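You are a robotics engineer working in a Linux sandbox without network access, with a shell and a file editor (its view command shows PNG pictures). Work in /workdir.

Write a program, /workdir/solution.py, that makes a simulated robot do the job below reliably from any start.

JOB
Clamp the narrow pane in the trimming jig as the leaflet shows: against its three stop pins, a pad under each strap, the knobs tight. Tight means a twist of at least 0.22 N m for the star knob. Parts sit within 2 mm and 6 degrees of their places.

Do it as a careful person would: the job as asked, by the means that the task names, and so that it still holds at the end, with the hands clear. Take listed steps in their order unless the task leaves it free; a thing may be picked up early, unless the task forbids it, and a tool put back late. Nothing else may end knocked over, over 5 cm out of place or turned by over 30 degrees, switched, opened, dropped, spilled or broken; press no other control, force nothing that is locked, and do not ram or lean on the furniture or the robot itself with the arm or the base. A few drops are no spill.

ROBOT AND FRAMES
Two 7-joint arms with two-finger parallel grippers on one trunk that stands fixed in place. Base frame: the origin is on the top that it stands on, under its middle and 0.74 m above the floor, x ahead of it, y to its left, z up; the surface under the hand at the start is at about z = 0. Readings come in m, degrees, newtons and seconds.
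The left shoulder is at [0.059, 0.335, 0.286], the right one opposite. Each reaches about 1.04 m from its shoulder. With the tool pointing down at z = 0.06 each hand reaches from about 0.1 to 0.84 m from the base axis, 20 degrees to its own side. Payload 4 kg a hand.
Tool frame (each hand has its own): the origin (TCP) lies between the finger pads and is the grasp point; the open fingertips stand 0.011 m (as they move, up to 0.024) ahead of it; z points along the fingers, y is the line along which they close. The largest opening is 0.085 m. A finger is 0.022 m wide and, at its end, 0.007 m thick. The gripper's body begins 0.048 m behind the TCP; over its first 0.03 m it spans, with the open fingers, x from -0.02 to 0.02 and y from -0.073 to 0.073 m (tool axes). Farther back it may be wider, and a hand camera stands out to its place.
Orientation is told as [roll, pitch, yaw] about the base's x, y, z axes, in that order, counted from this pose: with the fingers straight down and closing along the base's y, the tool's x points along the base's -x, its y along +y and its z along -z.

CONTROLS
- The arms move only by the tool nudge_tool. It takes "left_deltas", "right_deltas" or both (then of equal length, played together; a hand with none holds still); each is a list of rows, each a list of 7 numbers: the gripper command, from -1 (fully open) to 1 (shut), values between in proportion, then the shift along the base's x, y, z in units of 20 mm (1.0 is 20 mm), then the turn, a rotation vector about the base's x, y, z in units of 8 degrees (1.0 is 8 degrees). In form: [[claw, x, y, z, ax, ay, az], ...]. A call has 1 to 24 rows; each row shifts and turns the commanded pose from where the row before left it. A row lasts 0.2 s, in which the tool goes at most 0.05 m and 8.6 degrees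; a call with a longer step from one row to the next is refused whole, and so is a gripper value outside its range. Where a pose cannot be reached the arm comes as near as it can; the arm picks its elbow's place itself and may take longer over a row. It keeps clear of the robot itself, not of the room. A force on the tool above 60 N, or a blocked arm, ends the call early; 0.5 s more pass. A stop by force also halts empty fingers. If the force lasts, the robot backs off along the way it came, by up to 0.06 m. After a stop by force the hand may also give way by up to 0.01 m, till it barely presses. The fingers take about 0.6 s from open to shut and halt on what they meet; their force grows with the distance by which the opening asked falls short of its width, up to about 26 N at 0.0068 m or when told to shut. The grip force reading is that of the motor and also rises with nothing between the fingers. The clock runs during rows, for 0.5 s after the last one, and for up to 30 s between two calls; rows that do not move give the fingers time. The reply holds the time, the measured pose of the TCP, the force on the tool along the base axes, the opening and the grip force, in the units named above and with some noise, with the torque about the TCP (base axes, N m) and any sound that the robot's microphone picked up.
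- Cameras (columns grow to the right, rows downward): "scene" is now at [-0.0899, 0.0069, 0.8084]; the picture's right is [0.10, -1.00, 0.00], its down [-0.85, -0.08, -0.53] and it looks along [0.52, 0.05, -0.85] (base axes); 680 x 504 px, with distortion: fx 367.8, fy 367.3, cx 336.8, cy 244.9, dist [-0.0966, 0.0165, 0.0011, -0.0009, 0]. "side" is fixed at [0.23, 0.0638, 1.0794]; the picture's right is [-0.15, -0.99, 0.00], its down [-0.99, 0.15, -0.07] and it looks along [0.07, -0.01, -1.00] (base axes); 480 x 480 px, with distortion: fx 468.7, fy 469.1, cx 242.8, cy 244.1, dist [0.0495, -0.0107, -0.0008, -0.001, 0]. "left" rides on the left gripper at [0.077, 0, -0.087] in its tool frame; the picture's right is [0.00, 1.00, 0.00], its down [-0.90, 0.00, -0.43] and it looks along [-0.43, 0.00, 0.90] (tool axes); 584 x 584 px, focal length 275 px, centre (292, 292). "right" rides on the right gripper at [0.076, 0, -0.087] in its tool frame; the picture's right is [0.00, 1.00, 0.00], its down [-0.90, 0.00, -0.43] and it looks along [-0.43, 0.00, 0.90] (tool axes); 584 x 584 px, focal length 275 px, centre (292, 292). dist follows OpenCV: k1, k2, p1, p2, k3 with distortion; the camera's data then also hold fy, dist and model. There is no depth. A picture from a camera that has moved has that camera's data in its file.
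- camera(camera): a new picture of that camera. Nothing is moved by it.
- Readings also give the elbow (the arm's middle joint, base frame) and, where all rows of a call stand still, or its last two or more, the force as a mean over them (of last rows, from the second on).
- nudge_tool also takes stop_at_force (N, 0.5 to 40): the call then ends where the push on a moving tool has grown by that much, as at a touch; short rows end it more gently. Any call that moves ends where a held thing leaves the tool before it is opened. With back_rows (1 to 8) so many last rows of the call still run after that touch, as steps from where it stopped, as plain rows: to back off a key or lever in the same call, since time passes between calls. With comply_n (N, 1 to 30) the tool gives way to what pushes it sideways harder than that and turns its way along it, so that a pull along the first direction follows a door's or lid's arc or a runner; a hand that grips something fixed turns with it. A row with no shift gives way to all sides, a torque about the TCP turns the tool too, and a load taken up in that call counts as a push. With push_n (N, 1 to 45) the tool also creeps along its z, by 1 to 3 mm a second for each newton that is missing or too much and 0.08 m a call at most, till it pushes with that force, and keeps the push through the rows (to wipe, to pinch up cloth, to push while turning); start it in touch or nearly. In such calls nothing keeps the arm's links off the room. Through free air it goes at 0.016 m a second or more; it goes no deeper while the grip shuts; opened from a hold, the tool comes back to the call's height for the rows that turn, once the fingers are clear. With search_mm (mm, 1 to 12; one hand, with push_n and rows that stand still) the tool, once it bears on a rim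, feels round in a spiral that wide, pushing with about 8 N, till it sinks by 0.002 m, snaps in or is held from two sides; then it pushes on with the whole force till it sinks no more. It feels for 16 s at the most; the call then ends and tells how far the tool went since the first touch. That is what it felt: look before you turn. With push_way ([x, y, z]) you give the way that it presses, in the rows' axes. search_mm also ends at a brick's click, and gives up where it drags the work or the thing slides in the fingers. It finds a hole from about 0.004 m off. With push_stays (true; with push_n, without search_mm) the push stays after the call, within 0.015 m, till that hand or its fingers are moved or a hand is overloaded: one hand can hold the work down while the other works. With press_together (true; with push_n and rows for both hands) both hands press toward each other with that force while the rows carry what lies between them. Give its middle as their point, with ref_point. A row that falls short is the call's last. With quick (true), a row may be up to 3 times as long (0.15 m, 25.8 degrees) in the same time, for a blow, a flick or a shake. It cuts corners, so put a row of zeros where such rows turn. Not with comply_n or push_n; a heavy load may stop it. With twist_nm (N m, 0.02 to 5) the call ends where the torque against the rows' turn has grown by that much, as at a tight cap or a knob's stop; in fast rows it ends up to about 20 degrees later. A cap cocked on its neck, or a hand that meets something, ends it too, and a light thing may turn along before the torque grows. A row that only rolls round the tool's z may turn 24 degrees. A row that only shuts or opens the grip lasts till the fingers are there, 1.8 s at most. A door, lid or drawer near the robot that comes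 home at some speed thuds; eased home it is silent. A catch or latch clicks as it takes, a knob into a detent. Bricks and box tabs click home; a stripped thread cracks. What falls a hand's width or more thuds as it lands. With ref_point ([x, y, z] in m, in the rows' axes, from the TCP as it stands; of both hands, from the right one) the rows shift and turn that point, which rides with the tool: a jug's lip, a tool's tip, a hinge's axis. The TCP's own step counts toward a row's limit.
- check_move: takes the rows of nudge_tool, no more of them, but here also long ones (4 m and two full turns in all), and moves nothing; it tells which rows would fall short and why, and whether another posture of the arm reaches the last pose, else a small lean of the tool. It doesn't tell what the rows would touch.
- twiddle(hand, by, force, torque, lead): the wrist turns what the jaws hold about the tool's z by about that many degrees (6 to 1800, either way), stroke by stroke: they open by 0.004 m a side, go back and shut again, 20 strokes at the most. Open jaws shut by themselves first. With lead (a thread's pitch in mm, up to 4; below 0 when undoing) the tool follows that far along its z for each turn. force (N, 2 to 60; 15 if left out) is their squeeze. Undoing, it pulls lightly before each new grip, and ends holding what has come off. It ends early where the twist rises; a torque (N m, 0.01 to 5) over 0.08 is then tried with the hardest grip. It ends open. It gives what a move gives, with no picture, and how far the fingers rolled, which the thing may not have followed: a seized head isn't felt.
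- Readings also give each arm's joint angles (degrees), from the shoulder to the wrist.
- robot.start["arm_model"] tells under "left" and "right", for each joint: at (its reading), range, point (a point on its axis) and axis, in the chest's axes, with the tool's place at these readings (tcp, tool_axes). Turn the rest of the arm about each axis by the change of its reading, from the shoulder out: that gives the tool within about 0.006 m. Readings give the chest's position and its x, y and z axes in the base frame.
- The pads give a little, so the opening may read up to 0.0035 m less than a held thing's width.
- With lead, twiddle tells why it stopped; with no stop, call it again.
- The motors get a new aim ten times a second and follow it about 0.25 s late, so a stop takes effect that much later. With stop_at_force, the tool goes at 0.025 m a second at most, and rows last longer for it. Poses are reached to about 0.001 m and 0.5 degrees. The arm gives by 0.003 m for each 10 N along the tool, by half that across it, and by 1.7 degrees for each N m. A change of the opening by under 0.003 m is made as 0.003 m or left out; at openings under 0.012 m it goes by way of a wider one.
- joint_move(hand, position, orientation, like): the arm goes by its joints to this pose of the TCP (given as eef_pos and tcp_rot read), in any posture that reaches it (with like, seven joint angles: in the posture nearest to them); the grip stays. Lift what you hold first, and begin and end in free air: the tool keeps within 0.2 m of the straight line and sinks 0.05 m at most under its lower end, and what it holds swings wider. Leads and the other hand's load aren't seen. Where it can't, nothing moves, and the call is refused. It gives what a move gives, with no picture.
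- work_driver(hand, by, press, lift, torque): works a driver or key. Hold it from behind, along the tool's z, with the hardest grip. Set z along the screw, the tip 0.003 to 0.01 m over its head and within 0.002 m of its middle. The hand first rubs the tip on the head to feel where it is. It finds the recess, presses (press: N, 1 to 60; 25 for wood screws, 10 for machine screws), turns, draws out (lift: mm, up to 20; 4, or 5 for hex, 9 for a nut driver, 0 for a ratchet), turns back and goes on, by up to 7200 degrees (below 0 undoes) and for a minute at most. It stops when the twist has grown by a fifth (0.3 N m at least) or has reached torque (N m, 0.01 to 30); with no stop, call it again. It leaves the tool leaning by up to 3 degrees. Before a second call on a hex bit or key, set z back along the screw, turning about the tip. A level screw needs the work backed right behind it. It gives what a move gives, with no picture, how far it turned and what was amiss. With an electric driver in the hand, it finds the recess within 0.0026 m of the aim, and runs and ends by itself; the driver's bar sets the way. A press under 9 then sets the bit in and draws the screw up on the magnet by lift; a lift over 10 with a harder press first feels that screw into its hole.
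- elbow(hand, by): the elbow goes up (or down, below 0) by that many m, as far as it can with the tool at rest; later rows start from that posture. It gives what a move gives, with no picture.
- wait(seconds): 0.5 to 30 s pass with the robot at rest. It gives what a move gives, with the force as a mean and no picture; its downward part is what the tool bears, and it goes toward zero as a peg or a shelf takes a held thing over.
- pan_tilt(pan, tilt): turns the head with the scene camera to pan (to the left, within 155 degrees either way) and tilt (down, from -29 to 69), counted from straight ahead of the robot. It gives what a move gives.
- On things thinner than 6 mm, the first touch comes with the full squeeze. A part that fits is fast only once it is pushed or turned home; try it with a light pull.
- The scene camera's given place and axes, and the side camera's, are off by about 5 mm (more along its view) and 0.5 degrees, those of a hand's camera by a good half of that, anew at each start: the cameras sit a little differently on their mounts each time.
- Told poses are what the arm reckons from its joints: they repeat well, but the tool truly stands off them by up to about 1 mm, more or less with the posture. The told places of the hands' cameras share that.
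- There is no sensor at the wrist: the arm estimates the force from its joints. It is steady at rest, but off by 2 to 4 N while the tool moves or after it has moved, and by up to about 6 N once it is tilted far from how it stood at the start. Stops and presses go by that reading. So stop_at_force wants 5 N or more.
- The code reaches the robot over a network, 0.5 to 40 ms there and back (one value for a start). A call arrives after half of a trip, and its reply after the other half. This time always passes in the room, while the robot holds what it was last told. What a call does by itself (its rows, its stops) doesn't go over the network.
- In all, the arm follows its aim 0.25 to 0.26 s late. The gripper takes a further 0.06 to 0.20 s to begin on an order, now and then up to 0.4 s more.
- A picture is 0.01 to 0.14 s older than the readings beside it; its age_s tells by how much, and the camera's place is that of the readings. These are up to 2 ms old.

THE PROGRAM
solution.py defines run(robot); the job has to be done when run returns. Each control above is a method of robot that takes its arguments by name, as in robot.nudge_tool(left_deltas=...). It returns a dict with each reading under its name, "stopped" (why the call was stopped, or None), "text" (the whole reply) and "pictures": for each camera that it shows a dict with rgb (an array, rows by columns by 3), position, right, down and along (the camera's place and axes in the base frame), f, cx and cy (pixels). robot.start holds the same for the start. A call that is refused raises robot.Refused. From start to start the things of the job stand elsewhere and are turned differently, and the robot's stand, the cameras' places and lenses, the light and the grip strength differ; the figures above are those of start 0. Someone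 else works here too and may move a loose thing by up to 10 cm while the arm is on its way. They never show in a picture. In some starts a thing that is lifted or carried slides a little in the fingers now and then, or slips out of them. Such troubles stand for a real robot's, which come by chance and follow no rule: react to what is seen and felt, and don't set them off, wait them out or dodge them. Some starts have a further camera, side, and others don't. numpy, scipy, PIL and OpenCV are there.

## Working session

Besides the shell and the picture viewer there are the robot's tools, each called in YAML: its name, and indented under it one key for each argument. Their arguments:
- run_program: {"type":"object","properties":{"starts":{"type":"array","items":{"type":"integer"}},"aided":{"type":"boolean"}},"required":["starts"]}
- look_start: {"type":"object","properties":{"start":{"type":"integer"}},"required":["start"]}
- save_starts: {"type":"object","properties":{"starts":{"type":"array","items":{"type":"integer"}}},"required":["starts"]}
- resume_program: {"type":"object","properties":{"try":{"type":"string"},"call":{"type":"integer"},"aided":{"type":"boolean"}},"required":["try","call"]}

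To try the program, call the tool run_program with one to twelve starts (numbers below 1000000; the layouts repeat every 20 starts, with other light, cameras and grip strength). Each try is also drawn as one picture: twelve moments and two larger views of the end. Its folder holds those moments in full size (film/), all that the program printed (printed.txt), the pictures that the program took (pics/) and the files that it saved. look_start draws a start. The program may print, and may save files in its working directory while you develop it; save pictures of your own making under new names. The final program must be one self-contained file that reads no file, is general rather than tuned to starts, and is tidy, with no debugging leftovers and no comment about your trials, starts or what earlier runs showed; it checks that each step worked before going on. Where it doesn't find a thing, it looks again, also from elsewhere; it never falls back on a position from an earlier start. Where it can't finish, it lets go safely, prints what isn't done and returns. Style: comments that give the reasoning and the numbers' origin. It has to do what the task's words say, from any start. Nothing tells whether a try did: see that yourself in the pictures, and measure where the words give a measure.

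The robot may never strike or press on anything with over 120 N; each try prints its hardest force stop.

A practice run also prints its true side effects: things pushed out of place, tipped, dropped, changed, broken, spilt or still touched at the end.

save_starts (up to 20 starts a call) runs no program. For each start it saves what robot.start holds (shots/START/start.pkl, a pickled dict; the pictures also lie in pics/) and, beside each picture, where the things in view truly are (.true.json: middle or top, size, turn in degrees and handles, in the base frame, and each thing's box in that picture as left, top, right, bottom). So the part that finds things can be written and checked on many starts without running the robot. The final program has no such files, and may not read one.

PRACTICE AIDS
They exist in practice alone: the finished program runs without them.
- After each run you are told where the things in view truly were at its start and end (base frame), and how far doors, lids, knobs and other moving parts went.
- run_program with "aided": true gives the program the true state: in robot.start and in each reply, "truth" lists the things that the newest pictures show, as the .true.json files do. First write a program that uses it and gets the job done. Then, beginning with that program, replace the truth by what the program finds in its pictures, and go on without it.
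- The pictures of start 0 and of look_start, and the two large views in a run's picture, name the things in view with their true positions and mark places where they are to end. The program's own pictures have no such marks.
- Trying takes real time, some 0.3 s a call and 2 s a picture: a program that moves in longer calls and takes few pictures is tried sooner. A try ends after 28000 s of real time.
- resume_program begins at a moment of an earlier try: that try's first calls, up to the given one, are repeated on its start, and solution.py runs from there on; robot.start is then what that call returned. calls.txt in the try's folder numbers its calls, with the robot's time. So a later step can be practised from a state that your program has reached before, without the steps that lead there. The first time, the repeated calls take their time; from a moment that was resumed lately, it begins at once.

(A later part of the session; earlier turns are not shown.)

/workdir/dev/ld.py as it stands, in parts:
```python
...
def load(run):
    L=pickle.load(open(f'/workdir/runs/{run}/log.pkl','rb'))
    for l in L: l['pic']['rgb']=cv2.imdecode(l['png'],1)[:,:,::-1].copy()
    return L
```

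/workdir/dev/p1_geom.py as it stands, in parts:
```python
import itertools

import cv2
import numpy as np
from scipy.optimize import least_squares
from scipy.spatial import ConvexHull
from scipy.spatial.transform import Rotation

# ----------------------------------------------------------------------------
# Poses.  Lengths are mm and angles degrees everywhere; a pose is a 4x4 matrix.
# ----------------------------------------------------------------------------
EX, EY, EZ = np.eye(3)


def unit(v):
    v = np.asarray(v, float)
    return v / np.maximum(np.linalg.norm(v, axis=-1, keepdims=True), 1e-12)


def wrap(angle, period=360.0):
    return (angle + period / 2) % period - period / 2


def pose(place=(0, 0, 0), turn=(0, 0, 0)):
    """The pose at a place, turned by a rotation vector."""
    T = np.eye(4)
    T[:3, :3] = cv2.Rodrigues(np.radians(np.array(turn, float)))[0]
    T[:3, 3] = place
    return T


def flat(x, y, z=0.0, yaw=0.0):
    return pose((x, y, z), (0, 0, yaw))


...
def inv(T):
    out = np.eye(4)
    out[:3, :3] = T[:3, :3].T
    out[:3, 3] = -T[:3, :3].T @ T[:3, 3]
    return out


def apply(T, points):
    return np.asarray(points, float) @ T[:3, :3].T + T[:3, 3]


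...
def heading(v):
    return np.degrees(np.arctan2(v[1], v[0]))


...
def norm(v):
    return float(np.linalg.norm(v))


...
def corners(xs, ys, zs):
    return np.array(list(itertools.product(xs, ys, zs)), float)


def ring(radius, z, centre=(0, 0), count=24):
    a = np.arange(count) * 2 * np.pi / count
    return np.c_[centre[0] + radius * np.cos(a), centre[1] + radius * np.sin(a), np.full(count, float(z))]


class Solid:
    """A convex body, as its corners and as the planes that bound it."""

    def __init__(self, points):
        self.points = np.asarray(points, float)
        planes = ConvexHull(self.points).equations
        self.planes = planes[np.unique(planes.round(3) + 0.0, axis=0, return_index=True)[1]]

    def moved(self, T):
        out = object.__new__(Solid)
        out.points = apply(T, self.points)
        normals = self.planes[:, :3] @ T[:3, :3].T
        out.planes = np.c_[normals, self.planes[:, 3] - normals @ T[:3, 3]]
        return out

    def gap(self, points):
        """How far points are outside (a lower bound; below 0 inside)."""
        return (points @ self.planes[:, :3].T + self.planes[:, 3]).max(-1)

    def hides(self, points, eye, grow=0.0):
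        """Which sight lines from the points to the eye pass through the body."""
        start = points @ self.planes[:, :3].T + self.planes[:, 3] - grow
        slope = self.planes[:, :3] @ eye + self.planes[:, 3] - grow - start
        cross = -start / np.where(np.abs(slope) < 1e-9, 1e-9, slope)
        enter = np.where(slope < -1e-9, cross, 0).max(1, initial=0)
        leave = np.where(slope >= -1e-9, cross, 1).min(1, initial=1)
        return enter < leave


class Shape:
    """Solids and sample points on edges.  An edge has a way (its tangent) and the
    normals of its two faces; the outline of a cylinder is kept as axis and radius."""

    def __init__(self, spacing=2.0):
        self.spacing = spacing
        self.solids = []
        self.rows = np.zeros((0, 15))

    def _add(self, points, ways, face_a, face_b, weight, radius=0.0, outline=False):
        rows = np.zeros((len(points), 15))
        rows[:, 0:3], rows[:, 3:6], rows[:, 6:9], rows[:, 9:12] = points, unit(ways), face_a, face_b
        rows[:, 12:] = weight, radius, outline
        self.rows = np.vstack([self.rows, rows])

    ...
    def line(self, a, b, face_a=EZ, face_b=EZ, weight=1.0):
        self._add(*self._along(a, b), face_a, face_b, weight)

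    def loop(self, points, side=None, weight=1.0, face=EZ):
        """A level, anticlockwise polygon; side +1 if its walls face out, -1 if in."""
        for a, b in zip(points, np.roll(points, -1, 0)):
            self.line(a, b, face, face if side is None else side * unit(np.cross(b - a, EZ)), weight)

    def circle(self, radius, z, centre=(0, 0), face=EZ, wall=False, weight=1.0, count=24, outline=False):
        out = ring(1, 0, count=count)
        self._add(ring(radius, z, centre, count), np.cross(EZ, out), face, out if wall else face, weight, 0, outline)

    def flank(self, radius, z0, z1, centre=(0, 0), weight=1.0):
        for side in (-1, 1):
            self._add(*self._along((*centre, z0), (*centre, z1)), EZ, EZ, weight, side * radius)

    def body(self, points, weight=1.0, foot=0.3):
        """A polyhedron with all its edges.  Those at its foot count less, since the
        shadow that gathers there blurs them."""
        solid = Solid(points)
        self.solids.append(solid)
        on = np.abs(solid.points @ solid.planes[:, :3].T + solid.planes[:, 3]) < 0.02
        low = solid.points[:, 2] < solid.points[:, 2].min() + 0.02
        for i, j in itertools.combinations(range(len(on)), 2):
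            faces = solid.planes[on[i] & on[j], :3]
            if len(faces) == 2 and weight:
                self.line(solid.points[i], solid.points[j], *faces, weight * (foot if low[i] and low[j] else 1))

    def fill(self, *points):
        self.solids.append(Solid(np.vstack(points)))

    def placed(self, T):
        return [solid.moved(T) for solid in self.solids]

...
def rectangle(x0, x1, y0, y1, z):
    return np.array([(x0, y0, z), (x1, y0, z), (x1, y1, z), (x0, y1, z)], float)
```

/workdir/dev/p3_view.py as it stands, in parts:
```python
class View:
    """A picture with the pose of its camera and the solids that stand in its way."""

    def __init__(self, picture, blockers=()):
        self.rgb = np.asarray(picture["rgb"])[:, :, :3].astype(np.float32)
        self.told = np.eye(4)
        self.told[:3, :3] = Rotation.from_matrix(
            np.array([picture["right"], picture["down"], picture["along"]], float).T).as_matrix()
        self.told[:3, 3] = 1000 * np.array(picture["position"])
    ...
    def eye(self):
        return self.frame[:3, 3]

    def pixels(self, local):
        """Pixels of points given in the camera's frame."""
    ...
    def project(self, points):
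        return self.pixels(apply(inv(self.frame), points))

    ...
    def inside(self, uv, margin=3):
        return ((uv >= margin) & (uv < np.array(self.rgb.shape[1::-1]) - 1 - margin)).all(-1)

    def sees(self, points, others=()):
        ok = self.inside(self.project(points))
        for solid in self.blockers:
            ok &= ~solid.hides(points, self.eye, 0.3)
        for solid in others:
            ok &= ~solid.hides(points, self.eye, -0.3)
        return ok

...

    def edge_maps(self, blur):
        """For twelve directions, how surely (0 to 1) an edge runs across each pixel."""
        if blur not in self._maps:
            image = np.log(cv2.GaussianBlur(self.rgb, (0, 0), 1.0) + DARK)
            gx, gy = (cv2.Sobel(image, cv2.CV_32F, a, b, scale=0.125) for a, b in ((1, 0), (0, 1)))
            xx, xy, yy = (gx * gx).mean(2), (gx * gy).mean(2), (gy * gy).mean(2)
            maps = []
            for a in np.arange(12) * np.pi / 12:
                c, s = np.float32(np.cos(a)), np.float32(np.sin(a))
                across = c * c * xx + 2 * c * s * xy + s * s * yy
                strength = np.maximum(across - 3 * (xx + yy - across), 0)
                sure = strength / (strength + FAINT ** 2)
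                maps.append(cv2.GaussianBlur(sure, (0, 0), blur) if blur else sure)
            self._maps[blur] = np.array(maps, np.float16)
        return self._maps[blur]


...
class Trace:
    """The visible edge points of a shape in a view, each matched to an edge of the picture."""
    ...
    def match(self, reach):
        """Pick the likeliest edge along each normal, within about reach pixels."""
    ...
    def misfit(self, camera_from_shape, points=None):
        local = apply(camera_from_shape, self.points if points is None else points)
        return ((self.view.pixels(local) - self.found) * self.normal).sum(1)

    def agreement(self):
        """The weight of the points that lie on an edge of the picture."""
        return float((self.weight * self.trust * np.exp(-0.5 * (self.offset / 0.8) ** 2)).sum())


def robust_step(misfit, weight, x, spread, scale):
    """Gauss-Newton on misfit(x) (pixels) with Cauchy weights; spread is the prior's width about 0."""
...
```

```bash
cd /workdir; python3 - <<'E'
s=open('dev/p1_geom.py').read()
s=s.replace('''class Solid:
    """A convex body, as its corners and as the planes that bound it."""

    def __init__(self, points):
        self.points = np.asarray(points, float)
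        planes = ConvexHull(self.points).equations
        self.planes = planes[np.unique(planes.round(3) + 0.0, axis=0, return_index=True)[1]]

    def moved(self, T):
        out = object.__new__(Solid)
        out.points = apply(T, self.points)
''','''class Solid:
    """A convex body: its corners, the planes that bound it, and a wire of points on its skin."""

    def __init__(self, points, spacing=4.0):
        self.points = np.asarray(points, float)
        hull = ConvexHull(self.points)
        self.planes = hull.equations[np.unique(hull.equations.round(3) + 0.0, axis=0, return_index=True)[1]]
        pairs = {tuple(sorted(pair)) for face in hull.simplices for pair in itertools.combinations(face, 2)}
        wire = np.vstack([np.linspace(a, b, int(norm(b - a) / spacing) + 2) for a, b in self.points[list(pairs)]])
        self.wire = np.vstack([self.points, wire[np.unique((wire / spacing).round(), axis=0, return_index=True)[1]]])
        self.low, self.high = self.points.min(0), self.points.max(0)

    def moved(self, T):
        out = object.__new__(Solid)
        out.points, out.wire = apply(T, self.points), apply(T, self.wire)
        out.low, out.high = out.points.min(0), out.points.max(0)
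''')
s=s.replace('''class Shape:
''','''def clearance(solids, others, enough):
    """The least gap between two sets of solids, counted up to enough."""
    least = enough
    for a, b in itertools.product(solids, others):
        if max((a.low - b.high).max(), (b.low - a.high).max()) < least:
            least = min(least, max(a.gap(b.points).max() * 0 + min(a.gap(b.wire).min(), b.gap(a.wire).min()), -99))
    return least


def rod(a, b, radius):
    """An eight-sided prism round the capsule from a to b."""
    way = unit(np.subtract(b, a))
    side = unit(np.cross(way, EX if abs(way[0]) < 0.9 else EY))
    rim = ring(radius * 1.05, 0, count=8) @ np.array([side, np.cross(way, side), way])
    return Solid(np.vstack([a + rim - 0.4 * radius * way, b + rim + 0.4 * radius * way,
                            a - radius * way, b + radius * way]), 25.0)


class Shape:
''',1).replace("max(a.gap(b.points).max() * 0 + min(a.gap(b.wire).min(), b.gap(a.wire).min()), -99))","a.gap(b.wire).min(), b.gap(a.wire).min())")
s=s.replace("solid = Solid(points)\n","solid = Solid(points, 2 * self.spacing)\n").replace("import itertools\n","import functools\nimport itertools\n").replace("from scipy.optimize import least_squares\n","")
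open('dev/p1_geom.py','w').write(s)
E
cat > dev/p2_models.py <<'E'

# ----------------------------------------------------------------------------
# The kit.  Sizes are those of the jig and its parts, measured on the real things;
# the places are those of the leaflet's view from above.  The jig's frame has its
# origin on the plate under the middle of the clamped pane, x towards the studs.
# ----------------------------------------------------------------------------
PLATE = 20.0                                        # height of the plate over the bench
HOLES = [(0.0, 84.3), (-36.3, 50.0), (-36.3, -50.0)]  # pane's half size + pin's radius + 0.3
STUDS = [(44.0, 45.0), (44.0, -45.0)]
STUD_TOP = 47.0
SHANK = 14.0                                        # length of a pin's shank
GLASS = 7.0                                         # the glass's top over the pane's underside
HEEL = GLASS + 12.0                                 # pad's top, level with the heel blocks' seats
STRAP_TOP = HEEL + 12.0


def jig_shape():
    shape = Shape(4.0)
    shape.body(corners((-75, 95), (-125, 125), (-PLATE, 0)), foot=0.05)
    shape.loop(rectangle(-69.9, -58.1, -34.9, 34.9, 0))  # name plate
    for hole in HOLES:
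        shape.circle(5.0, 0, hole, count=16)
        shape.circle(8.4, 0, hole)                       # bush
    for bolt in itertools.product((-61, 81), (-111, 111)):
        shape.fill(ring(9.5, 0, bolt, 8), ring(9.5, 7, bolt, 8))
    shape.spacing = 2.5
    for stud in STUDS:
        y = stud[1]
        shape.fill(ring(3.8, 0, stud, 12), ring(3.8, STUD_TOP, stud, 12))
        shape.flank(3.7, 0, STUD_TOP, stud)
        shape.fill(corners((66, 88), (y - 17, y + 17), (0, HEEL)))
        for x, out in ((66.1, -EX), (88, EX)):
            shape.line((x, y - 12, HEEL), (x, y + 12, HEEL), out, EZ, 0.5)
            shape.line((x, y - 17, 0), (x, y + 17, 0), out, out, 0.5)
        for side in (-1, 1):                             # cheeks of the heel block
            wall = y + side * 16.9
            shape.fill(corners((66, 88), (wall, wall - side * 4), (0, 26)))
            shape.line((66, wall, 26), (88, wall, 26), side * EY, EZ)
            shape.line((66, wall, 0), (88, wall, 0), side * EY, side * EY, 0.5)
            for x, out in ((66.1, -EX), (88, EX)):
                shape.line((x, wall, 0), (x, wall, 26), out, side * EY)
    return shape


def pin_shape():
    """Origin at the shank's end.  The bare shank mirrors the bench, so it counts less."""
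    shape = Shape(1.4)
    shape.fill(ring(9, SHANK, count=16), ring(9, 33, count=16), ring(8, 34, count=16))
    shape.fill(ring(4.7, 0, count=8), ring(4.7, SHANK, count=8))
    shape.flank(8.8, SHANK, 33)
    shape.circle(8.8, 33.1, wall=True, count=36, outline=True)
    shape.circle(8.8, SHANK + 0.4, face=-EZ, wall=True, count=36)
    shape.flank(4.7, 1, SHANK, weight=0.5)
    shape.circle(4.5, 0.5, face=-EZ, wall=True, weight=0.2)
    return shape


def pane_shape():
    shape = Shape(3.0)
    shape.body(corners((-27, 27), (-75, 75), (0, 10.2)))
    shape.loop(rectangle(-21, 21, -69, 69, 10.2), weight=0.7)
    return shape


def pad_shape():
    shape = Shape(1.5)
    shape.body(corners((-13.95, 13.95), (-19.95, 19.95), (0.1, 11.8)))
    return shape


def strap_shape():
    """Origin under the hole, x towards the heel; the nose tapers from above."""
    shape = Shape(2.0)
    profile = [(-52.9, 0), (39.9, 0), (39.9, 11.9), (-30.4, 11.9), (-52.9, 4.5)]
    shape.body([(x, y, z) for x, z in profile for y in (-10.95, 10.95)])
    shape.circle(4.6, 11.9, count=32)
    shape.circle(4.6, 0, face=-EZ, count=32)
    return shape


def knob_shape():
    """Origin under the hub, a lobe along x."""
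    shape = Shape(2.0)
    a = np.arange(72) * np.pi / 36
    radius = 15.9 + 1.65 * np.cos(6 * a) + 0.15 * np.cos(12 * a)
    star = np.c_[radius * np.cos(a), radius * np.sin(a), 0 * a]
    ways = np.roll(star, -1, 0) - np.roll(star, 1, 0)
    for z, face in ((21.2, EZ), (9.2, -EZ)):
        shape.add(star + z * EZ, ways, face, unit(np.cross(ways, EZ)), 1.0, outline=True)
    shape.circle(4.1, 22.0, count=32)
    shape.circle(4.1, 0.0, face=-EZ)
    shape.circle(8.0, 0.0, face=-EZ, wall=True, weight=0.5)
    for k in range(3):
        bar = [(x * k_, y * m, z) for x, y in ((17.3, 1.5), (12.2, 7)) for k_ in (-1, 1) for m in (-1, 1) for z in (9.2, 21.2)]
        shape.fill(apply(flat(0, 0, 0, 60 * k), bar))
    shape.fill(ring(8, 0, count=12), ring(8, 9, count=12))
    return shape


def block_shape():
    shape = Shape(4.0)
    shape.body(corners((-22, 22), (-75, 75), (0, 20)))
    for y in BLOCK_HOLES:
        shape.circle(5.0, 20, (0, y), count=12)
    return shape


def leaflet_shape():
    """An A3 sheet on an easel, leaning back by 30 degrees; origin at the middle of its foot."""
    shape = Shape(12.0)
    shape.solids.append(Solid([(x, y, z) for x, z in ((0, 0), (193, 0), (160, 265), (153, 265))
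                               for y in (-212, 212)], 12.0))
    sheet = np.array([(0, -212, 1), (0, 212, 1), (153, 212, 265), (153, -212, 265)], float)
    for a, b in zip(sheet, np.roll(sheet, 1, 0)):
        shape.line(a, b, unit((-265, 0, 153)), unit((-265, 0, 153)))
    return shape


BLOCK_HOLES = (-50.0, 0.0, 50.0)
JIG, LEAFLET = jig_shape(), leaflet_shape()


class Rest:
    """A way in which a part can lie.  T takes the part to a frame on the ground under
    its coloured bulk, whose half sizes are half; period is its symmetry about the vertical."""

    def __init__(self, name, turn, middle, half, period):
        self.name, self.half, self.period = name, np.array(half[:2], float), period
        self.height = half[2]
        self.T = flat(0, 0, self.height) @ pose(turn=turn) @ pose(-np.array(middle, float))


class Kind:
    """A kind of part.  tint(a, b, light) picks its pixels from their red-green ratio,
    green-blue ratio and brightness, each as a logarithm relative to the bench's wood,
    which takes out the light and the camera's cast."""

    def __init__(self, name, count, shape, tint, rests):
        self.name, self.count, self.shape, self.tint, self.rests = name, count, shape, tint, rests


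PIN = Kind("stop pin", 3, pin_shape(), lambda a, b, light: a > 0.52, [
    Rest("upright", (0, 0, 0), (0, 0, 24), (9, 9, 24), 0),
    Rest("on its side", (0, 90, 0), (0, 0, 24), (10, 9, 9), 360),
    Rest("upside down", (180, 0, 0), (0, 0, 24), (9, 9, 10), 0)])
PANE = Kind("pane", 1, pane_shape(), lambda a, b, light: (a + b < -0.25) | (light < -0.7), [
    Rest("upright", (0, 0, 0), (0, 0, 7), (27, 75, 7), 180)])
PAD = Kind("pad", 2, pad_shape(), lambda a, b, light: (light > 0.15) & (a + b > -0.36) & (a + b < -0.1), [
    Rest("upright", (0, 0, 0), (0, 0, 11), (14, 20, 11), 180),
    Rest("on its side", (0, 90, 0), (-13, 0, 6), (6, 20, 27), 180),
    Rest("on end", (90, 0, 0), (0, 19, 6), (14, 6, 39), 180)])
STRAP = Kind("strap", 2, strap_shape(), lambda a, b, light: (a + b < -0.27) & (light < 0.27), [
    Rest("upright", (0, 0, 0), (-6.5, 0, 10), (46.5, 11, 10), 360),
    Rest("upside down", (180, 0, 0), (-6.5, 0, 2), (46.5, 11, 10), 360),
    Rest("on its side", (90, 0, 0), (-6.5, 9, 6), (46.5, 6, 20), 360),
    Rest("on its other side", (-90, 0, 0), (-6.5, -9, 6), (46.5, 6, 20), 360)])
KNOB = Kind("star knob", 2, knob_shape(), lambda a, b, light: (a > 0.16) & (a < 0.56) & (b > 0.12), [
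    Rest("upright", (0, 0, 0), (0, 0, 18), (14, 14, 18), 60),
    Rest("upside down", (180, 0, 0), (0, 0, 14), (14, 14, 8), 60),
    Rest("on its side", (90, 0, 0), (0, 0, 15), (15, 6, 15.6), 360)])
BLOCK = Kind("pin block", 1, block_shape(), lambda a, b, light: (light > 0.17) & (a + b < -0.3), [
    Rest("upright", (0, 0, 0), (0, 0, 19), (22, 75, 19), 180)])
KINDS = (BLOCK, PANE, PIN, KNOB, PAD, STRAP)


# ----------------------------------------------------------------------------
# The robot's own body, from its description and from pictures of it.
# ----------------------------------------------------------------------------
OPEN = 85.0


def tip_reach(opening):
    """How far the fingertips stand ahead of the TCP: they swing on 57 mm links."""
    return np.sqrt(57.15 ** 2 - (opening / 2 - 5.1) ** 2) - 32.6


@functools.lru_cache(None)
def finger_solids(opening):
    tip, y = tip_reach(opening), opening / 2
    links = [(11.0, [(y, tip), (y + 7, tip), (y, tip - 38), (y + 7, tip - 38)]),
             (7.5, [(y + 7, tip - 3), (y + 11.5, tip - 9), (y + 15, tip - 40), (y + 7, tip - 40)]),
             (19.5, [(y + 1, tip - 39), (y + 14, tip - 39), (y + 14, tip - 48), (6, -85), (22, -85)]),
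             (14.0, [(y + 13, tip - 39), (y + 31, tip - 43), (y + 32, tip - 54), (66, -90), (30, -90)])]
    return [Solid([(k * x, side * y, z) for y, z in outline for k in (-1, 1)])
            for x, outline in links for side in (-1, 1)]


PALM = Solid(np.vstack([corners((-20, 20), (-30, 30), (-48,)), ring(38, -75, count=12), ring(38, -85, count=12)]), 6.0)
WRIST = [Solid(np.vstack([ring(40, -85, count=12), ring(48, -160, count=12), ring(48, -310, count=12)]), 15.0),
         Solid(corners((35, 96), (-22, 22), (-114, -80)), 10.0),    # hand camera
         Solid(corners((-56, -30), (-24, 24), (-116, -75)), 10.0),  # box opposite it
         Solid(corners((35, 76), (-49, 49), (-168, -124)), 12.0)]   # the wrist's sensor head
TRUNK = [Solid(np.vstack([ring(62, 0, count=12), ring(62, 95, count=12)]), 15.0),
         Solid(corners((-110, 100), (-27, 27), (70, 122)), 15.0),
         rod(np.array([-20.0, 0, 100]), np.array([-70.0, 0, 800]), 38)]


def hand_solids(opening):
    return finger_solids(int(round(opening))) + [PALM] + WRIST

E
sed -i 's/self\._add(/self.add(/g; s/def _add(/def add(/' dev/p1_geom.py
python3 - <<'E'
s=open('/workdir/dev/p3_view.py').read()
s=s.replace('''class View:''','''
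# ----------------------------------------------------------------------------
# Seeing.  Colour says roughly where a part is; its edges then say exactly.
# ----------------------------------------------------------------------------
class View:''',1)
s=s.replace('''    def edge_maps(self, blur):''','''    def covered(self, solids):
        """The pixels that solids cover."""
        mask = np.zeros(self.rgb.shape[:2], np.uint8)
        for solid in solids:
            local = apply(inv(self.frame), solid.wire)
            if (local[:, 2] > 5).sum() > 2:
                cv2.fillConvexPoly(mask, cv2.convexHull(self.pixels(local[local[:, 2] > 5]).round().astype(np.int32)), 1)
        return mask > 0

    def sample(self, image, points, outside):
        """The image's values where points fall."""
        uv = self.project(points)
        ok = self.inside(uv, 0)
        at = np.where(ok[..., None], uv + 0.5, 0).astype(int)
        return np.where(ok, image[at[..., 1], at[..., 0]], outside)

    @functools.cached_property
    def tints(self):
        """Each pixel's colour relative to the wood (see Kind), and the wood's pixels."""
        log = np.log(self.smooth + 8)
        a, b, light = log[..., 0] - log[..., 1], log[..., 1] - log[..., 2], log[..., 1]
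        wood = (a > 0.08) & (a < 0.45) & (b > 0.15) & (b < 0.55) & (light > 3.8)
        for width in (0.1, 0.06):
            if wood.sum() > 500:
                a, b = a - np.median(a[wood]), b - np.median(b[wood])
                wood = (np.abs(a) < width) & (np.abs(b) < width)
        # The light falls off across the bench, so brightness is judged against the wood nearby.
        level = np.median(light[wood]) if wood.any() else np.median(light)
        share, total = (cv2.GaussianBlur(cv2.resize(image.astype(np.float32), None, fx=0.25, fy=0.25,
                                                    interpolation=cv2.INTER_AREA), (0, 0), 7)
                        for image in (wood, wood * (light - level)))
        return a, b, light - level - cv2.resize(total / (share + 0.01), light.shape[::-1]), wood

    def edge_maps(self, blur):''')
s+='''
LEVEL = (10, 10, 0, 0, 0, 20)  # how a part that lies on a known level may differ from a guess


def fit(views, shape, T, spread=LEVEL, frame=None, others=(), reaches=(3, 2, 1.2, 1)):
    """Move a shape till its edges lie on those of the pictures.  spread is how far it
    may well go along and about the axes of frame (the base's axes at the shape, if left
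    out).  Returns the pose and the share of its visible edges that the pictures confirm."""
    frame = pose(T[:3, 3]) if frame is None else frame
    start, x = inv(frame) @ T, np.zeros(6)

    def at(x):
        return frame @ pose(x[:3], x[3:]) @ start

    for reach in reaches:
        traces = [Trace(view, shape, at(x), others).match(reach) for view in views]
        cameras = [inv(view.frame) for view in views]
        x = robust_step(lambda x: np.concatenate([t.misfit(c @ at(x)) for t, c in zip(traces, cameras)]),
                        np.concatenate([t.weight * t.trust for t in traces]), x,
                        np.maximum(spread, 1e-4), reach / 2)
    traces = [Trace(view, shape, at(x), others).match(1) for view in views]
    # A shape that is mostly hidden isn't confirmed by the little that shows.
    return at(x), min(t.agreement() / max(t.weight.sum(), 0.4 * t.possible, 1) for t in traces)


def best_move(view, shape, T, moves, others=(), blur=1.5):
    """Of many small moves (4x4, in the base frame), the pose whose edges suit the picture best."""
    trace = Trace(view, shape, T, others)
    some = slice(None, None, len(trace.keep) // 120 + 1)
    if len(trace.keep) < 8:
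        return T, 0.0
    to_camera = inv(view.frame) @ np.asarray(moves) @ T
    uv, ahead = (view.pixels(np.einsum("mij,nj->mni", to_camera[:, :3, :3], points[some]) + to_camera[:, None, :3, 3])
                 for points in (trace.points, trace.points + 0.1 * trace.ways))
    way = np.round(np.arctan2(uv[..., 0] - ahead[..., 0], ahead[..., 1] - uv[..., 1]) * 12 / np.pi).astype(int) % 12
    ok = view.inside(uv, 0)
    at = np.where(ok[..., None], uv + 0.5, 0).astype(int)
    scores = (view.edge_maps(blur)[way, at[..., 1], at[..., 0]] * ok) @ trace.weight[some] / trace.weight[some].sum()
    return moves[scores.argmax()] @ T, float(scores.max())


def level_moves(centre, xs, ys, yaws):
    """Shifts along the bench, with turns about a centre."""
    x, y, yaw = (v.ravel() for v in np.meshgrid(xs, ys, np.radians(yaws)))
    moves = np.tile(np.eye(4), (len(x), 1, 1))
    moves[:, 0, 0] = moves[:, 1, 1] = np.cos(yaw)
    moves[:, 1, 0], moves[:, 0, 1] = np.sin(yaw), -np.sin(yaw)
    moves[:, :2, 3] = np.c_[x, y] + centre[:2] - moves[:, :2, :2] @ centre[:2]
    return moves


def spread_of(half, step):
    count = int(np.ceil(half / step))
    return np.linspace(-half, half, 2 * count + 1)


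def best_patches(view, mask, places, yaws, inner, outer, apart, least):
    """Ground frames where the inner points fall on the mask (0 to 1) and the outer ones
    beside it, best first and at least apart from each other."""
    if not len(places):
        return []
    scores = []
    for yaw in yaws:
        turn = flat(0, 0, 0, yaw)
        hit, miss = (view.sample(mask, places[:, None] + apply(turn, points), 0.4).mean(1) for points in (inner, outer))
        scores.append(hit - miss)
    best, yaw = np.max(scores, 0), np.asarray(yaws)[np.argmax(scores, 0)]
    found = []
    while best.max() > least and len(found) < 8:
        top = best.argmax()
        # Small round things score alike over a few places; the middle of those is meant.
        near = np.linalg.norm(places - places[top], axis=1)
        alike = (near < 0.5 * apart) & (best > best[top] - 0.03)
        found.append((flat(*places[alike].mean(0), yaw[top]), best[top]))
        best[near < apart] = -1
    return found


def patch(half, z, margin):
    """Points within a level rectangle, and round it at a margin."""
    counts = np.clip(np.round(half / 4), 3, 9).astype(int)
    inner = corners(*(np.linspace(-1, 1, n) * max(h - 3, 0.7 * h) for h, n in zip(half, counts)), (z,))
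    outer = corners(*(np.linspace(-1, 1, n + 1) * (h + margin) for h, n in zip(half, counts)), (z,))
    return inner, outer[(np.abs(outer[:, :2]) > half + margin - 0.01).any(1)]


def bench_places(step):
    """The part of the bench that the arms can reach."""
    return np.stack(np.meshgrid(np.arange(0.0, 760, step), np.arange(-850.0, 850, step), [0.0]), -1).reshape(-1, 3)


def find_jig(view):
    """The jig is the one large grey patch with wood all round it; its edges tell front from back."""
    a, b, light, wood = view.tints
    mask = np.where(view.covered(view.blockers), 0.4, (a + b < -0.3) & (light < 0.3))
    places = bench_places(8)
    places = places[view.sample(mask, places, 0) > 0.5]
    best = None, 0.0
    for ground, _ in best_patches(view, mask, places, np.arange(-90, 90, 6), *patch(np.array([85, 125]), PLATE, 14), 100, 0.5)[:2]:
        for yaw in (0, 180):
            T = ground @ flat(0, 0, 0, yaw) @ flat(-10, 0, PLATE)
            T, _ = best_move(view, JIG, T, level_moves(T[:3, 3], spread_of(15, 2.5), spread_of(15, 2.5), spread_of(6, 1.5)))
            best = max(best, fit([view], JIG, T, (10, 10, 5, 0, 0, 10)), key=lambda found: found[1])
    return best[0] if best[1] > 0.4 else None


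def find_leaflet(view):
    """The leaflet is the white sheet that rises from the wood behind the work."""
    a, b, light, wood = view.tints
    hidden = view.covered(view.blockers)
    mask = np.where(hidden, 0.4, np.where(wood, 0.0, np.where((light > 0.1) & (a + b < -0.2), 1.0, 0.6)))
    slope = np.array([0.5, 0, 0.866])
    along = np.linspace(-200, 200, 13)
    inner = np.array([y * EY + 10 * slope for y in along] + [y * EY + s * slope for y in (-200, 200) for s in range(30, 200, 25)])
    outer = np.array([y * EY - 14 * EX for y in along] + [y * EY + s * slope for y in (-228, 228) for s in range(10, 130, 20)])
    places = bench_places(8)
    places = places[(places[:, 0] > 300) & (view.sample(mask, places + 10 * slope, 0) > 0.9)]
    for T, _ in best_patches(view, mask, places, np.arange(-40, 41, 2.5), inner, outer, 400, 0.4)[:1]:
        T, _ = best_move(view, LEAFLET, T, level_moves(T[:3, 3], spread_of(12, 3), spread_of(18, 3), spread_of(3, 1)))
        return fit([view], LEAFLET, T)[0]
    return None


class Thing:
    """A part where it was last seen.  seat is the place in the jig that it fills, if any."""

    def __init__(self, kind, rest, T, quality=0.0, distance=np.inf):
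        self.kind, self.rest, self.T, self.quality, self.distance = kind, rest, T, quality, distance
        self.seat = None

    @property
    def ground(self):
        return self.T @ inv(self.rest.T)

    @property
    def middle(self):
        return apply(self.ground, (0, 0, self.rest.height))

    @property
    def solids(self):
        return self.kind.shape.placed(self.T)


def settle_on_edges(view, kind, rest, middle, yaws, others, floor, leeway):
    """Fit a part, lying in one way, whose coloured bulk is seen towards the point middle."""
    sight = middle - view.eye
    middle = view.eye + sight * (floor + rest.height - view.eye[2]) / sight[2]
    step = max(0.8, 1.2 * norm(sight) / view.focal[0])
    turns = spread_of(9 if len(yaws) < 3 else 180 / len(yaws), np.degrees(step / rest.half.max())) if rest.period else [0]
    moves = level_moves(middle, spread_of(leeway, step), spread_of(leeway, step), turns)
    tries = sorted((best_move(view, kind.shape, flat(*middle[:2], floor, yaw) @ rest.T, moves, others, 1.0) for yaw in yaws),
                   key=lambda found: -found[1])
    spread = (10, 10, 0, 0, 0, 20 if rest.period else 0)
    fits = [fit([view], kind.shape, T, spread, pose(middle), others, (2, 1.2, 1)) for T, _ in tries[:2]]
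    return Thing(kind, rest, *max(fits, key=lambda found: found[1]), norm(sight))


def find_parts(view, kind, known, floors):
    """The parts of a kind that a picture shows.  known are the solids of all else, and
    floors(point) gives the heights on which a part may stand there."""
    a, b, light, wood = view.tints
    seen = kind.tint(a, b, light)
    taken = view.covered(view.blockers + known)
    mask = np.where(taken, 0.4, seen).astype(np.float32)
    bench = np.zeros(wood.shape, np.uint8)
    solid_wood = cv2.findNonZero(cv2.erode(wood.astype(np.uint8), np.ones((7, 7), np.uint8)))
    if solid_wood is not None:
        cv2.fillConvexPoly(bench, cv2.convexHull(solid_wood), 1)
    upright = kind.rests[0]
    places = bench_places(3 if upright.half.max() < 30 else 5)
    near = cv2.dilate((seen & ~taken).astype(np.uint8), np.ones((5, 5), np.uint8)) & bench
    places = places[view.sample(near, places + upright.height * EZ, 0) > 0]
    places = places[np.linalg.norm((places - view.eye)[:, :2], axis=1) < 1.25 * view.eye[2]]
    yaws = np.arange(0, 180, 7.5 if upright.half.max() > 30 else 15) if upright.period >= 180 else [0]
    things = []
    for ground, score in best_patches(view, mask, places, yaws, *patch(upright.half, upright.height, 8),
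                                      1.6 * upright.half.min(), 0.42):
        middle, yaw = apply(ground, upright.height * EZ), heading(ground[:, 0])
        if any(thing.solids[0].gap(middle) < 4 for thing in things):
            continue
        options = []
        for rest in kind.rests:
            if upright.period >= 180:
                starts = yaw + np.arange(0, rest.period, 180)
            else:
                starts = np.arange(0, max(rest.period, 1), 20)
            for floor in floors(kind, rest, middle):
                options.append(settle_on_edges(view, kind, rest, middle, starts, known, floor, 5))
            # Parts mostly lie upright; other ways are tried only where that fits poorly.
            if options[0].quality > 0.8:
                break
        best = max(options, key=lambda thing: thing.quality + 0.06 * (thing.rest is upright))
        best.score = score
        things.append(best)
    return things

'''
open('/workdir/dev/p3_view.py','w').write(s)
E
cat > dev/p4_arm.py <<'E'

# ----------------------------------------------------------------------------
# The arm's posture.  The robot finds the exact joint angles itself; this model
# (a ball shoulder, an elbow, a ball wrist) only chooses among postures and
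# foresees the way between two of them.
# ----------------------------------------------------------------------------
def joint_turns(angles, axis):
    c, s = np.cos(np.radians(angles)), np.sin(np.radians(angles))
    i, j = (0, 1) if axis == "z" else (2, 0)
    R = np.tile(np.eye(3), (len(angles), 1, 1))
    R[:, i, i], R[:, j, j], R[:, j, i], R[:, i, j] = c, c, s, -s
    return R


def ball_angles(R, flipped):
    """The turns about z, y and z that make up rotations; there are two such sets."""
    angles = np.degrees(np.c_[np.arctan2(R[:, 1, 2], R[:, 0, 2]), np.arccos(np.clip(R[:, 2, 2], -1, 1)),
                              np.arctan2(R[:, 2, 1], -R[:, 2, 0])])
    return wrap(angles * (1, -1, 1) + (180, 0, 180)) if flipped else angles


class Arm:
    def __init__(self, model, chest):
        # With all joints at zero the arm stands straight up, its axes along z and y in turn.
        T, points, axes = np.eye(4), [], []
        for point, axis, angle in zip(1000 * np.array(model["point"]), np.array(model["axis"]), model["at"]):
            points.append(apply(T, point) + chest)
            axes.append(T[:3, :3] @ axis)
            T = T @ pose(point) @ pose(turn=-angle * unit(axis)) @ pose(-point)
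        tcp = apply(T, 1000 * np.array(model["tcp"])) + chest
        self.shoulder = (points[1] + points[5]) / 2 * (1, 1, 0) + points[1] * EZ
        self.upper, self.fore, self.hand = np.diff([points[1][2], points[3][2], points[5][2], tcp[2]])
        self.signs = np.sign([axis[1] + axis[2] for axis in axes])
        self.tool = (T[:3, :3] @ np.array(model["tool_axes"]).T).round()
        self.low, self.high = np.array(model["range"], float).T
        self.outward = np.sign(self.shoulder[1])

    def chain(self, joints):
        """Elbows, wrists and tool poses for rows of joint angles."""
        angles = np.atleast_2d(joints) * self.signs
        frames = list(itertools.accumulate((joint_turns(angles[:, k], "zy"[k % 2]) for k in range(7)), np.matmul))
        elbow = self.shoulder + self.upper * frames[2][:, :, 2]
        wrist = elbow + self.fore * frames[3][:, :, 2]
        tools = np.tile(np.eye(4), (len(angles), 1, 1))
        tools[:, :3, :3], tools[:, :3, 3] = frames[6] @ self.tool, wrist + self.hand * frames[6][:, :, 2]
        return elbow, wrist, tools

    def solve(self, T, swings, flipped=False):
        """Joint angles for a tool pose, with the elbow swung outward from straight up by swings."""
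        reach = T[:3, 3] - self.hand * T[:3, 2] - self.shoulder
        way, far = unit(reach), norm(reach)
        cos = np.clip((self.upper ** 2 + far ** 2 - self.fore ** 2) / (2 * self.upper * far), -1, 1)
        up = unit(EZ - way[2] * way)
        swings = np.radians(swings)[:, None]
        upper = cos * way + np.sqrt(1 - cos ** 2 + 1e-9) * (np.cos(swings) * up + np.sin(swings) * self.outward * np.cross(up, way))
        fore = unit(reach - self.upper * upper)
        hinge = unit(np.cross(upper, fore))
        R = np.stack([np.cross(hinge, upper), hinge, upper], -1)
        bend = np.degrees(np.arccos(np.clip((upper * fore).sum(1), -1, 1)))
        rest = (R @ joint_turns(bend, "y")).transpose(0, 2, 1) @ T[:3, :3] @ self.tool.T
        return np.c_[ball_angles(R, flipped), bend, ball_angles(rest, False)] * self.signs

    def strain(self, joints):
        """How awkward postures are: near a joint's end, stretched, twisted, or with two
        axes nearly in line, where a small move of the tool needs a large one of the joints."""
        joints = np.atleast_2d(joints)
        room = np.minimum(joints - self.low, self.high - joints)
        room[:, 3] = np.minimum(self.high[3] - joints[:, 3] + 3, joints[:, 3] - 14)
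        cost = (np.maximum(1 - room / 30, 0) ** 2 * 4).sum(1)
        cost += (np.maximum(1 - np.abs(joints[:, [1, 5]]) / 25, 0) ** 2 * (1.5, 3)).sum(1)
        cost += (np.maximum(np.abs(joints[:, [2, 4]]) - 75, 0) ** 2).sum(1) / 900
        return np.where(room.min(1) < 6, np.inf, cost)

    def links(self, joints):
        """Solids round the column under the shoulder, the upper arm and the forearm."""
        (elbow,), (wrist,), _ = self.chain(joints)
        return [rod(self.shoulder * (1, 1, 0), self.shoulder, 54), rod(self.shoulder, elbow, 56), rod(elbow, wrist, 54)]

E
cat > dev/t_detect.py <<'E'
import pickle, json, glob, time, sys
for f in ('p1_geom','p2_models','p3_view','p4_arm','zoom'): exec(open(f'/workdir/dev/{f}.py').read())
np.set_printoptions(precision=1,suppress=True,linewidth=200)
NAME={'stop pin':PIN,'narrow framed pane':PANE,'plywood pad':PAD,'short clamp strap':STRAP,'star knob':KNOB,'pin block':BLOCK}
def tool_of(st,h):
    T=np.eye(4); T[:3,:3]=Rotation.from_euler('xyz',st[h+'_tcp_rot'],degrees=True).as_matrix()@np.diag([-1.,1,-1]); T[:3,3]=1000*np.array(st[h+'_eef_pos']); return T
def truth(s):
    T={}
    for f in glob.glob(f'/workdir/shots/{s}/pics/*.true.json'):
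        for t in json.load(open(f))['things']: T[(t['name'],tuple(t['centre']))]=t
    return list(T.values())
if __name__=='__main__':
  cams=sys.argv[1].split(',')
  for s in map(int,sys.argv[2:]):
    st=pickle.load(open(f'/workdir/shots/{s}/start.pkl','rb')); Th=truth(s)
    arms={h:Arm(st['arm_model'][h],1000*np.array(st['chest position'])) for h in ('left','right')}
    def body(own):
        out=list(TRUNK)
        for h in arms:
            out+=arms[h].links(st[h+'_joint angles'])[:1 if h==own else 3]+[x.moved(tool_of(st,h)) for x in (finger_solids(85)+[PALM] if h==own else hand_solids(85))]
        return out
    t0=time.time(); v=View(st['pictures']['scene'],body(None)); J=find_jig(v); Lf=find_leaflet(v)
    tl=[t for t in Th if t['name']=='leaflet'][0]; TL=flat(1000*tl['centre'][0],1000*tl['centre'][1],0,tl['yaw']+90)@flat(-96.5,0)
    print('==',s,'jig',J[:3,3],round(heading(J[:,0]),1),'leaflet err',None if Lf is None else (Lf[:2,3]-TL[:2,3],round(heading(Lf[:,0])-heading(TL[:,0]),1)),'t %.1f'%(time.time()-t0), 'fk %.1f'%norm(arms['left'].chain(st['left_joint angles'])[2][0,:3,3]-tool_of(st,'left')[:3,3]))
    for cam in cams:
        t0=time.time(); v=View(st['pictures'][cam],body(cam)); known=JIG.placed(J)+LEAFLET.placed(Lf); out=[]
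        for kind in KINDS:
            F=find_parts(v,kind,known if kind is not PIN else JIG.placed(J)+LEAFLET.placed(Lf),lambda k,r,m:[0])
            tt=[t for t in Th if NAME.get(t['name']) is kind]
            for f in F:
                c=apply(f.T,(-6.5,0,0) if kind is STRAP else (0,0,17) if kind is PIN else (0,0,0))[:2]; d=[norm(c-1000*np.array(t['centre'][:2])) for t in tt]; t=tt[int(np.argmin(d))]
                dy=wrap(heading(f.T[:,0])-t['yaw']-{STRAP:90,KNOB:0}.get(kind,90),f.rest.period) if f.rest.period else 0
                out.append('%s%s(%.0f,%.0f|%.2f,%.2f)%s'%('FALSE:' if min(d)>20 else '',kind.name.split()[-1],min(d),dy,f.score,f.quality,'' if f.rest.name=='upright' else f.rest.name))
                if f.quality>0.4: known=known+f.solids
            for t in tt:
                p=1000*np.array([t['centre']])
                if v.sees(p)[0] and not any(norm(f.middle[:2]-p[0,:2])<20 for f in F) and norm((p[0]-v.eye)[:2])<1.2*v.eye[2]: out.append('MISS:'+kind.name)
        print(' ',cam,'%.1fs'%(time.time()-t0),' '.join(out))
E
python3 dev/t_detect.py scene,left,right 0 4 8 16
```

```text
Traceback (most recent call last):
  File "/workdir/dev/t_detect.py", line 24, in <module>
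    print('==',s,'jig',J[:3,3],round(heading(J[:,0]),1),'leaflet err',None if Lf is None else (Lf[:2,3]-TL[:2,3],round(heading(Lf[:,0])-heading(TL[:,0]),1)),'t %.1f'%(time.time()-t0), 'fk %.1f'%norm(arms['left'].chain(st['left_joint angles'])[2][0,:3,3]-tool_of(st,'left')[:3,3]))
                       ~^^^^^^
TypeError: 'NoneType' object is not subscriptable
```

```bash
cd /workdir; cat > dev/t1.py <<'E'
__name__='x'
exec(open('/workdir/dev/t_detect.py').read())
s=0
st=pickle.load(open(f'/workdir/shots/{s}/start.pkl','rb'))
arms={h:Arm(st['arm_model'][h],1000*np.array(st['chest position'])) for h in ('left','right')}
out=list(TRUNK)
for h in arms:
    print(arms[h].chain(st[h+'_joint angles']),tool_of(st,h)[:3,3], st[h+'_elbow'], arms[h].solve(tool_of(st,h),np.array([0,7,20.])))
    out+=arms[h].links(st[h+'_joint angles'])+[x.moved(tool_of(st,h)) for x in hand_solids(85)]
v=View(st['pictures']['scene'],out); a,b,l,wood=v.tints
im=v.rgb.copy(); im[v.covered(out),0]+=60
m=np.stack([(a+b<-0.3)&(l<0.3),wood,l>0.3],-1)*255
cv2.imwrite('/workdir/pics/m1.png',np.hstack([np.clip(im,0,255),m]).astype('u1')[:,:,::-1])
E
python3 dev/t1.py
```

```text
(array([[149.4, 355.6, 696.4]]), array([[414.8, 215.7, 602.3]]), array([[[ -1. ,   0. ,   0. , 415.3],
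        [  0. ,   1. ,   0. , 215.8],
        [ -0. ,   0. ,  -1. , 292.8],
        [  0. ,   0. ,   0. ,   1. ]]])) [407.2 213.4 294.8] [0.1441, 0.359, 0.697] [[ 18.9   9.2  -0.   98.7   0.   71.9 161.2]
 [ -6.6  10.4 -30.6  98.7   5.6  72.2 154.9]
 [-30.8  16.7 -64.1  98.7  15.6  74.3 143.5]]
(array([[ 229. , -300.8,  670. ]]), array([[455. , -98.8, 586.6]]), array([[[ -1. ,   0. ,   0. , 455. ],
        [  0. ,   1. ,   0. , -98.8],
        [ -0. ,   0. ,  -1. , 277.1],
        [  0. ,   0. ,   0. ,   1. ]]])) [449.1 -99.  279.6] [0.227, -0.305, 0.671] [[ 31.   21.2  -0.   85.2   0.1  73.6 149. ]
 [ 20.1  21.8 -15.8  85.2   6.1  73.9 143.4]
 [  3.7  25.4 -41.5  85.2  17.1  75.9 133.3]]
```

View /workdir/pics/m1.png

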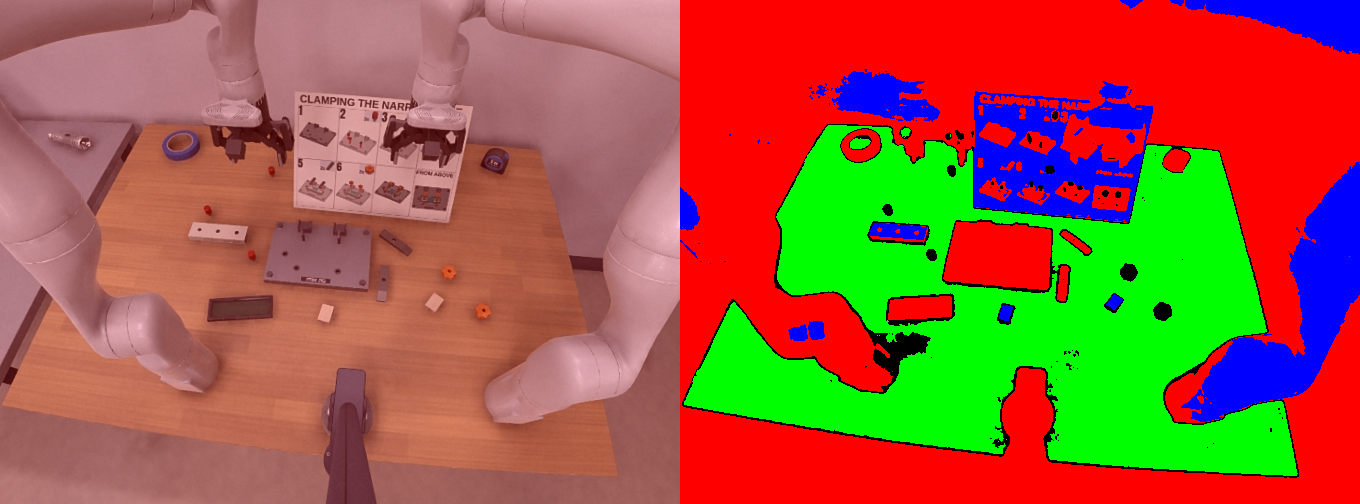

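```bash
cd /workdir; sed -i 's/rod(np.array(\[-20.0, 0, 100\]), np.array(\[-70.0, 0, 800\]), 38)/rod(np.array([-10.0, 0, 110]), np.array([-150.0, 0, 520]), 30)/' dev/p2_models.py; python3 dev/t_detect.py scene,left,right 0 4 8 16
```

```text
== 0 jig [353.8  93.9  25.2] -0.1 leaflet err (array([ 4.8, -5.5]), np.float64(-0.4)) t 2.2 fk 8.7
  scene 2.4s block(5,0|0.91,0.91) pane(6,-0|0.92,0.64) FALSE:pane(598,-57|0.56,0.31) FALSE:pane(852,67|0.56,0.39) FALSE:pane(567,38|0.48,0.41) FALSE:pane(607,-73|0.43,0.34) pin(5,0|0.89,0.92) pin(5,0|0.78,0.92) pin(5,0|0.77,0.93) knob(8,3|1.00,0.77) knob(7,2|0.94,0.77) pad(7,-0|1.00,0.91) pad(5,0|1.00,0.86) strap(6,-0|0.93,0.85) strap(6,-0|0.93,0.74) FALSE:strap(449,-74|0.63,0.64)on its side FALSE:strap(758,164|0.60,0.57)
  left 1.2s block(4,-0|0.83,0.87) pane(4,-0|0.76,0.86) pin(5,0|1.00,0.92) pin(4,0|0.89,0.92) pin(4,0|0.78,0.82) pad(4,-0|0.91,0.89) strap(5,-0|0.91,0.89) strap(6,-0|0.87,0.88) FALSE:strap(582,165|0.50,0.78)on its side
  right 1.5s knob(2,-1|1.00,0.81) knob(1,-0|0.88,0.87) pad(1,0|0.96,0.87) strap(1,-0|1.00,0.76) strap(1,-0|0.96,0.78)
== 4 jig [355.8   4.7  18.7] -0.2 leaflet err (array([2.7, 5.4]), np.float64(-0.4)) t 2.2 fk 8.5
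  scene 3.0s block(4,-0|0.91,0.90) pane(4,-0|0.94,0.58) FALSE:pane(923,58|0.56,0.43) FALSE:pane(466,-59|0.54,0.30) FALSE:pane(446,33|0.53,0.33) pin(3,172|0.89,0.83)on its side pin(4,0|0.89,0.90) pin(4,0|0.78,0.90) knob(5,-3|1.00,0.80) knob(6,2|1.00,0.78) pad(5,2|1.00,0.86) pad(5,1|0.95,0.76) strap(4,-0|0.93,0.84) strap(5,-1|0.81,0.72) FALSE:strap(742,-151|0.71,0.62)on its side FALSE:strap(730,-138|0.67,0.51)on its side FALSE:strap(692,12|0.67,0.51) FALSE:strap(781,161|0.64,0.53)
  left 1.7s block(3,-0|0.94,0.73) pane(6,-1|0.98,0.71) FALSE:pane(472,-46|0.47,0.25) pin(4,176|0.89,0.80)on its side pin(2,0|0.89,0.91) pin(2,0|0.89,0.87) pad(7,-0|0.76,0.87) strap(7,-1|0.89,0.82) FALSE:strap(739,-142|0.67,0.48)on its side FALSE:strap(709,84|0.58,0.42) strap(5,-179|0.48,0.67)upside down
  right 1.9s pin(5,-162|1.00,0.88)on its side pin(6,0|0.92,0.94) knob(2,-0|1.00,0.75) knob(3,1|0.81,0.85) pad(2,-0|1.00,0.78) pad(4,0|0.81,0.96) strap(2,-1|1.00,0.72) strap(2,0|0.93,0.85) FALSE:strap(379,-120|0.53,0.58)upside down
== 8 jig [ 317.4 -205.1   24.9] 0.6 leaflet err (array([20.2, -7.1]), np.float64(0.8)) t 1.5 fk 4.5
  scene 1.8s block(13,1|0.93,0.96) pane(13,-0|0.98,0.69) FALSE:pane(567,88|0.53,0.29) FALSE:pane(548,41|0.49,0.29) pin(13,0|0.89,0.96) pin(13,0|0.89,0.94) pin(13,0|0.89,0.95) pad(16,1|0.98,0.77) FALSE:strap(24,1|0.89,0.86) FALSE:strap(20,0|0.89,0.87) FALSE:strap(798,33|0.69,0.48) FALSE:strap(717,114|0.68,0.52) FALSE:strap(762,-50|0.68,0.45) MISS:strap MISS:strap
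  left 2.1s block(3,-0|0.94,0.93) FALSE:pane(526,-60|0.53,0.22) FALSE:pane(535,18|0.45,0.26) pin(3,0|0.89,0.95) pin(3,0|0.89,0.95) pin(3,0|0.89,0.90) strap(5,-0|0.89,0.84) FALSE:strap(732,-31|0.68,0.48)on its other side strap(5,-0|0.67,0.71) FALSE:strap(799,-113|0.66,0.41) FALSE:strap(701,122|0.64,0.36) FALSE:strap(741,-42|0.64,0.56)on its side
  right 1.5s knob(7,-0|1.00,0.89) knob(5,-1|1.00,0.85) strap(3,-0|1.00,0.77) strap(2,-0|1.00,0.83) FALSE:strap(189,-2|0.56,0.49) FALSE:strap(307,-128|0.54,0.86)on its other side
== 16 jig [351.6   6.1  22.5] -0.1 leaflet err (array([1.6, 8.2]), np.float64(-0.8)) t 2.2 fk 9.1
  scene 2.4s block(8,-0|0.89,0.90) pane(7,0|0.95,0.65) FALSE:pane(566,18|0.54,0.37) FALSE:pane(844,42|0.53,0.45) FALSE:pane(615,-75|0.51,0.30) pin(8,0|0.89,0.93) pin(8,0|0.78,0.94) pin(7,0|0.67,0.95) knob(7,-3|1.00,0.80) knob(7,-5|0.94,0.78) pad(6,0|1.00,0.82) pad(6,1|0.95,0.86) strap(5,-0|0.96,0.78) strap(9,5|0.83,0.64) FALSE:strap(683,-155|0.67,0.64)on its other side FALSE:strap(747,-141|0.67,0.55)
  left 1.5s block(3,-0|0.87,0.90) FALSE:pane(591,-44|0.51,0.26) FALSE:pane(562,31|0.48,0.35) pin(5,0|0.89,0.97) pin(3,0|0.89,0.93) pin(3,0|0.89,0.97) pad(5,0|0.89,0.93) strap(5,-0|0.96,0.92) strap(4,0|0.77,0.77) FALSE:strap(330,107|0.73,0.60)upside down FALSE:strap(701,-125|0.71,0.60)on its side
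  right 1.7s FALSE:pane(349,73|0.45,0.31) pin(3,0|0.89,0.88) pin(3,0|0.47,0.87) knob(3,-0|1.00,0.84) knob(2,-0|0.75,0.75) strap(2,-1|1.00,0.81) strap(1,-1|0.81,0.92) FALSE:strap(463,144|0.64,0.68)on its side
```

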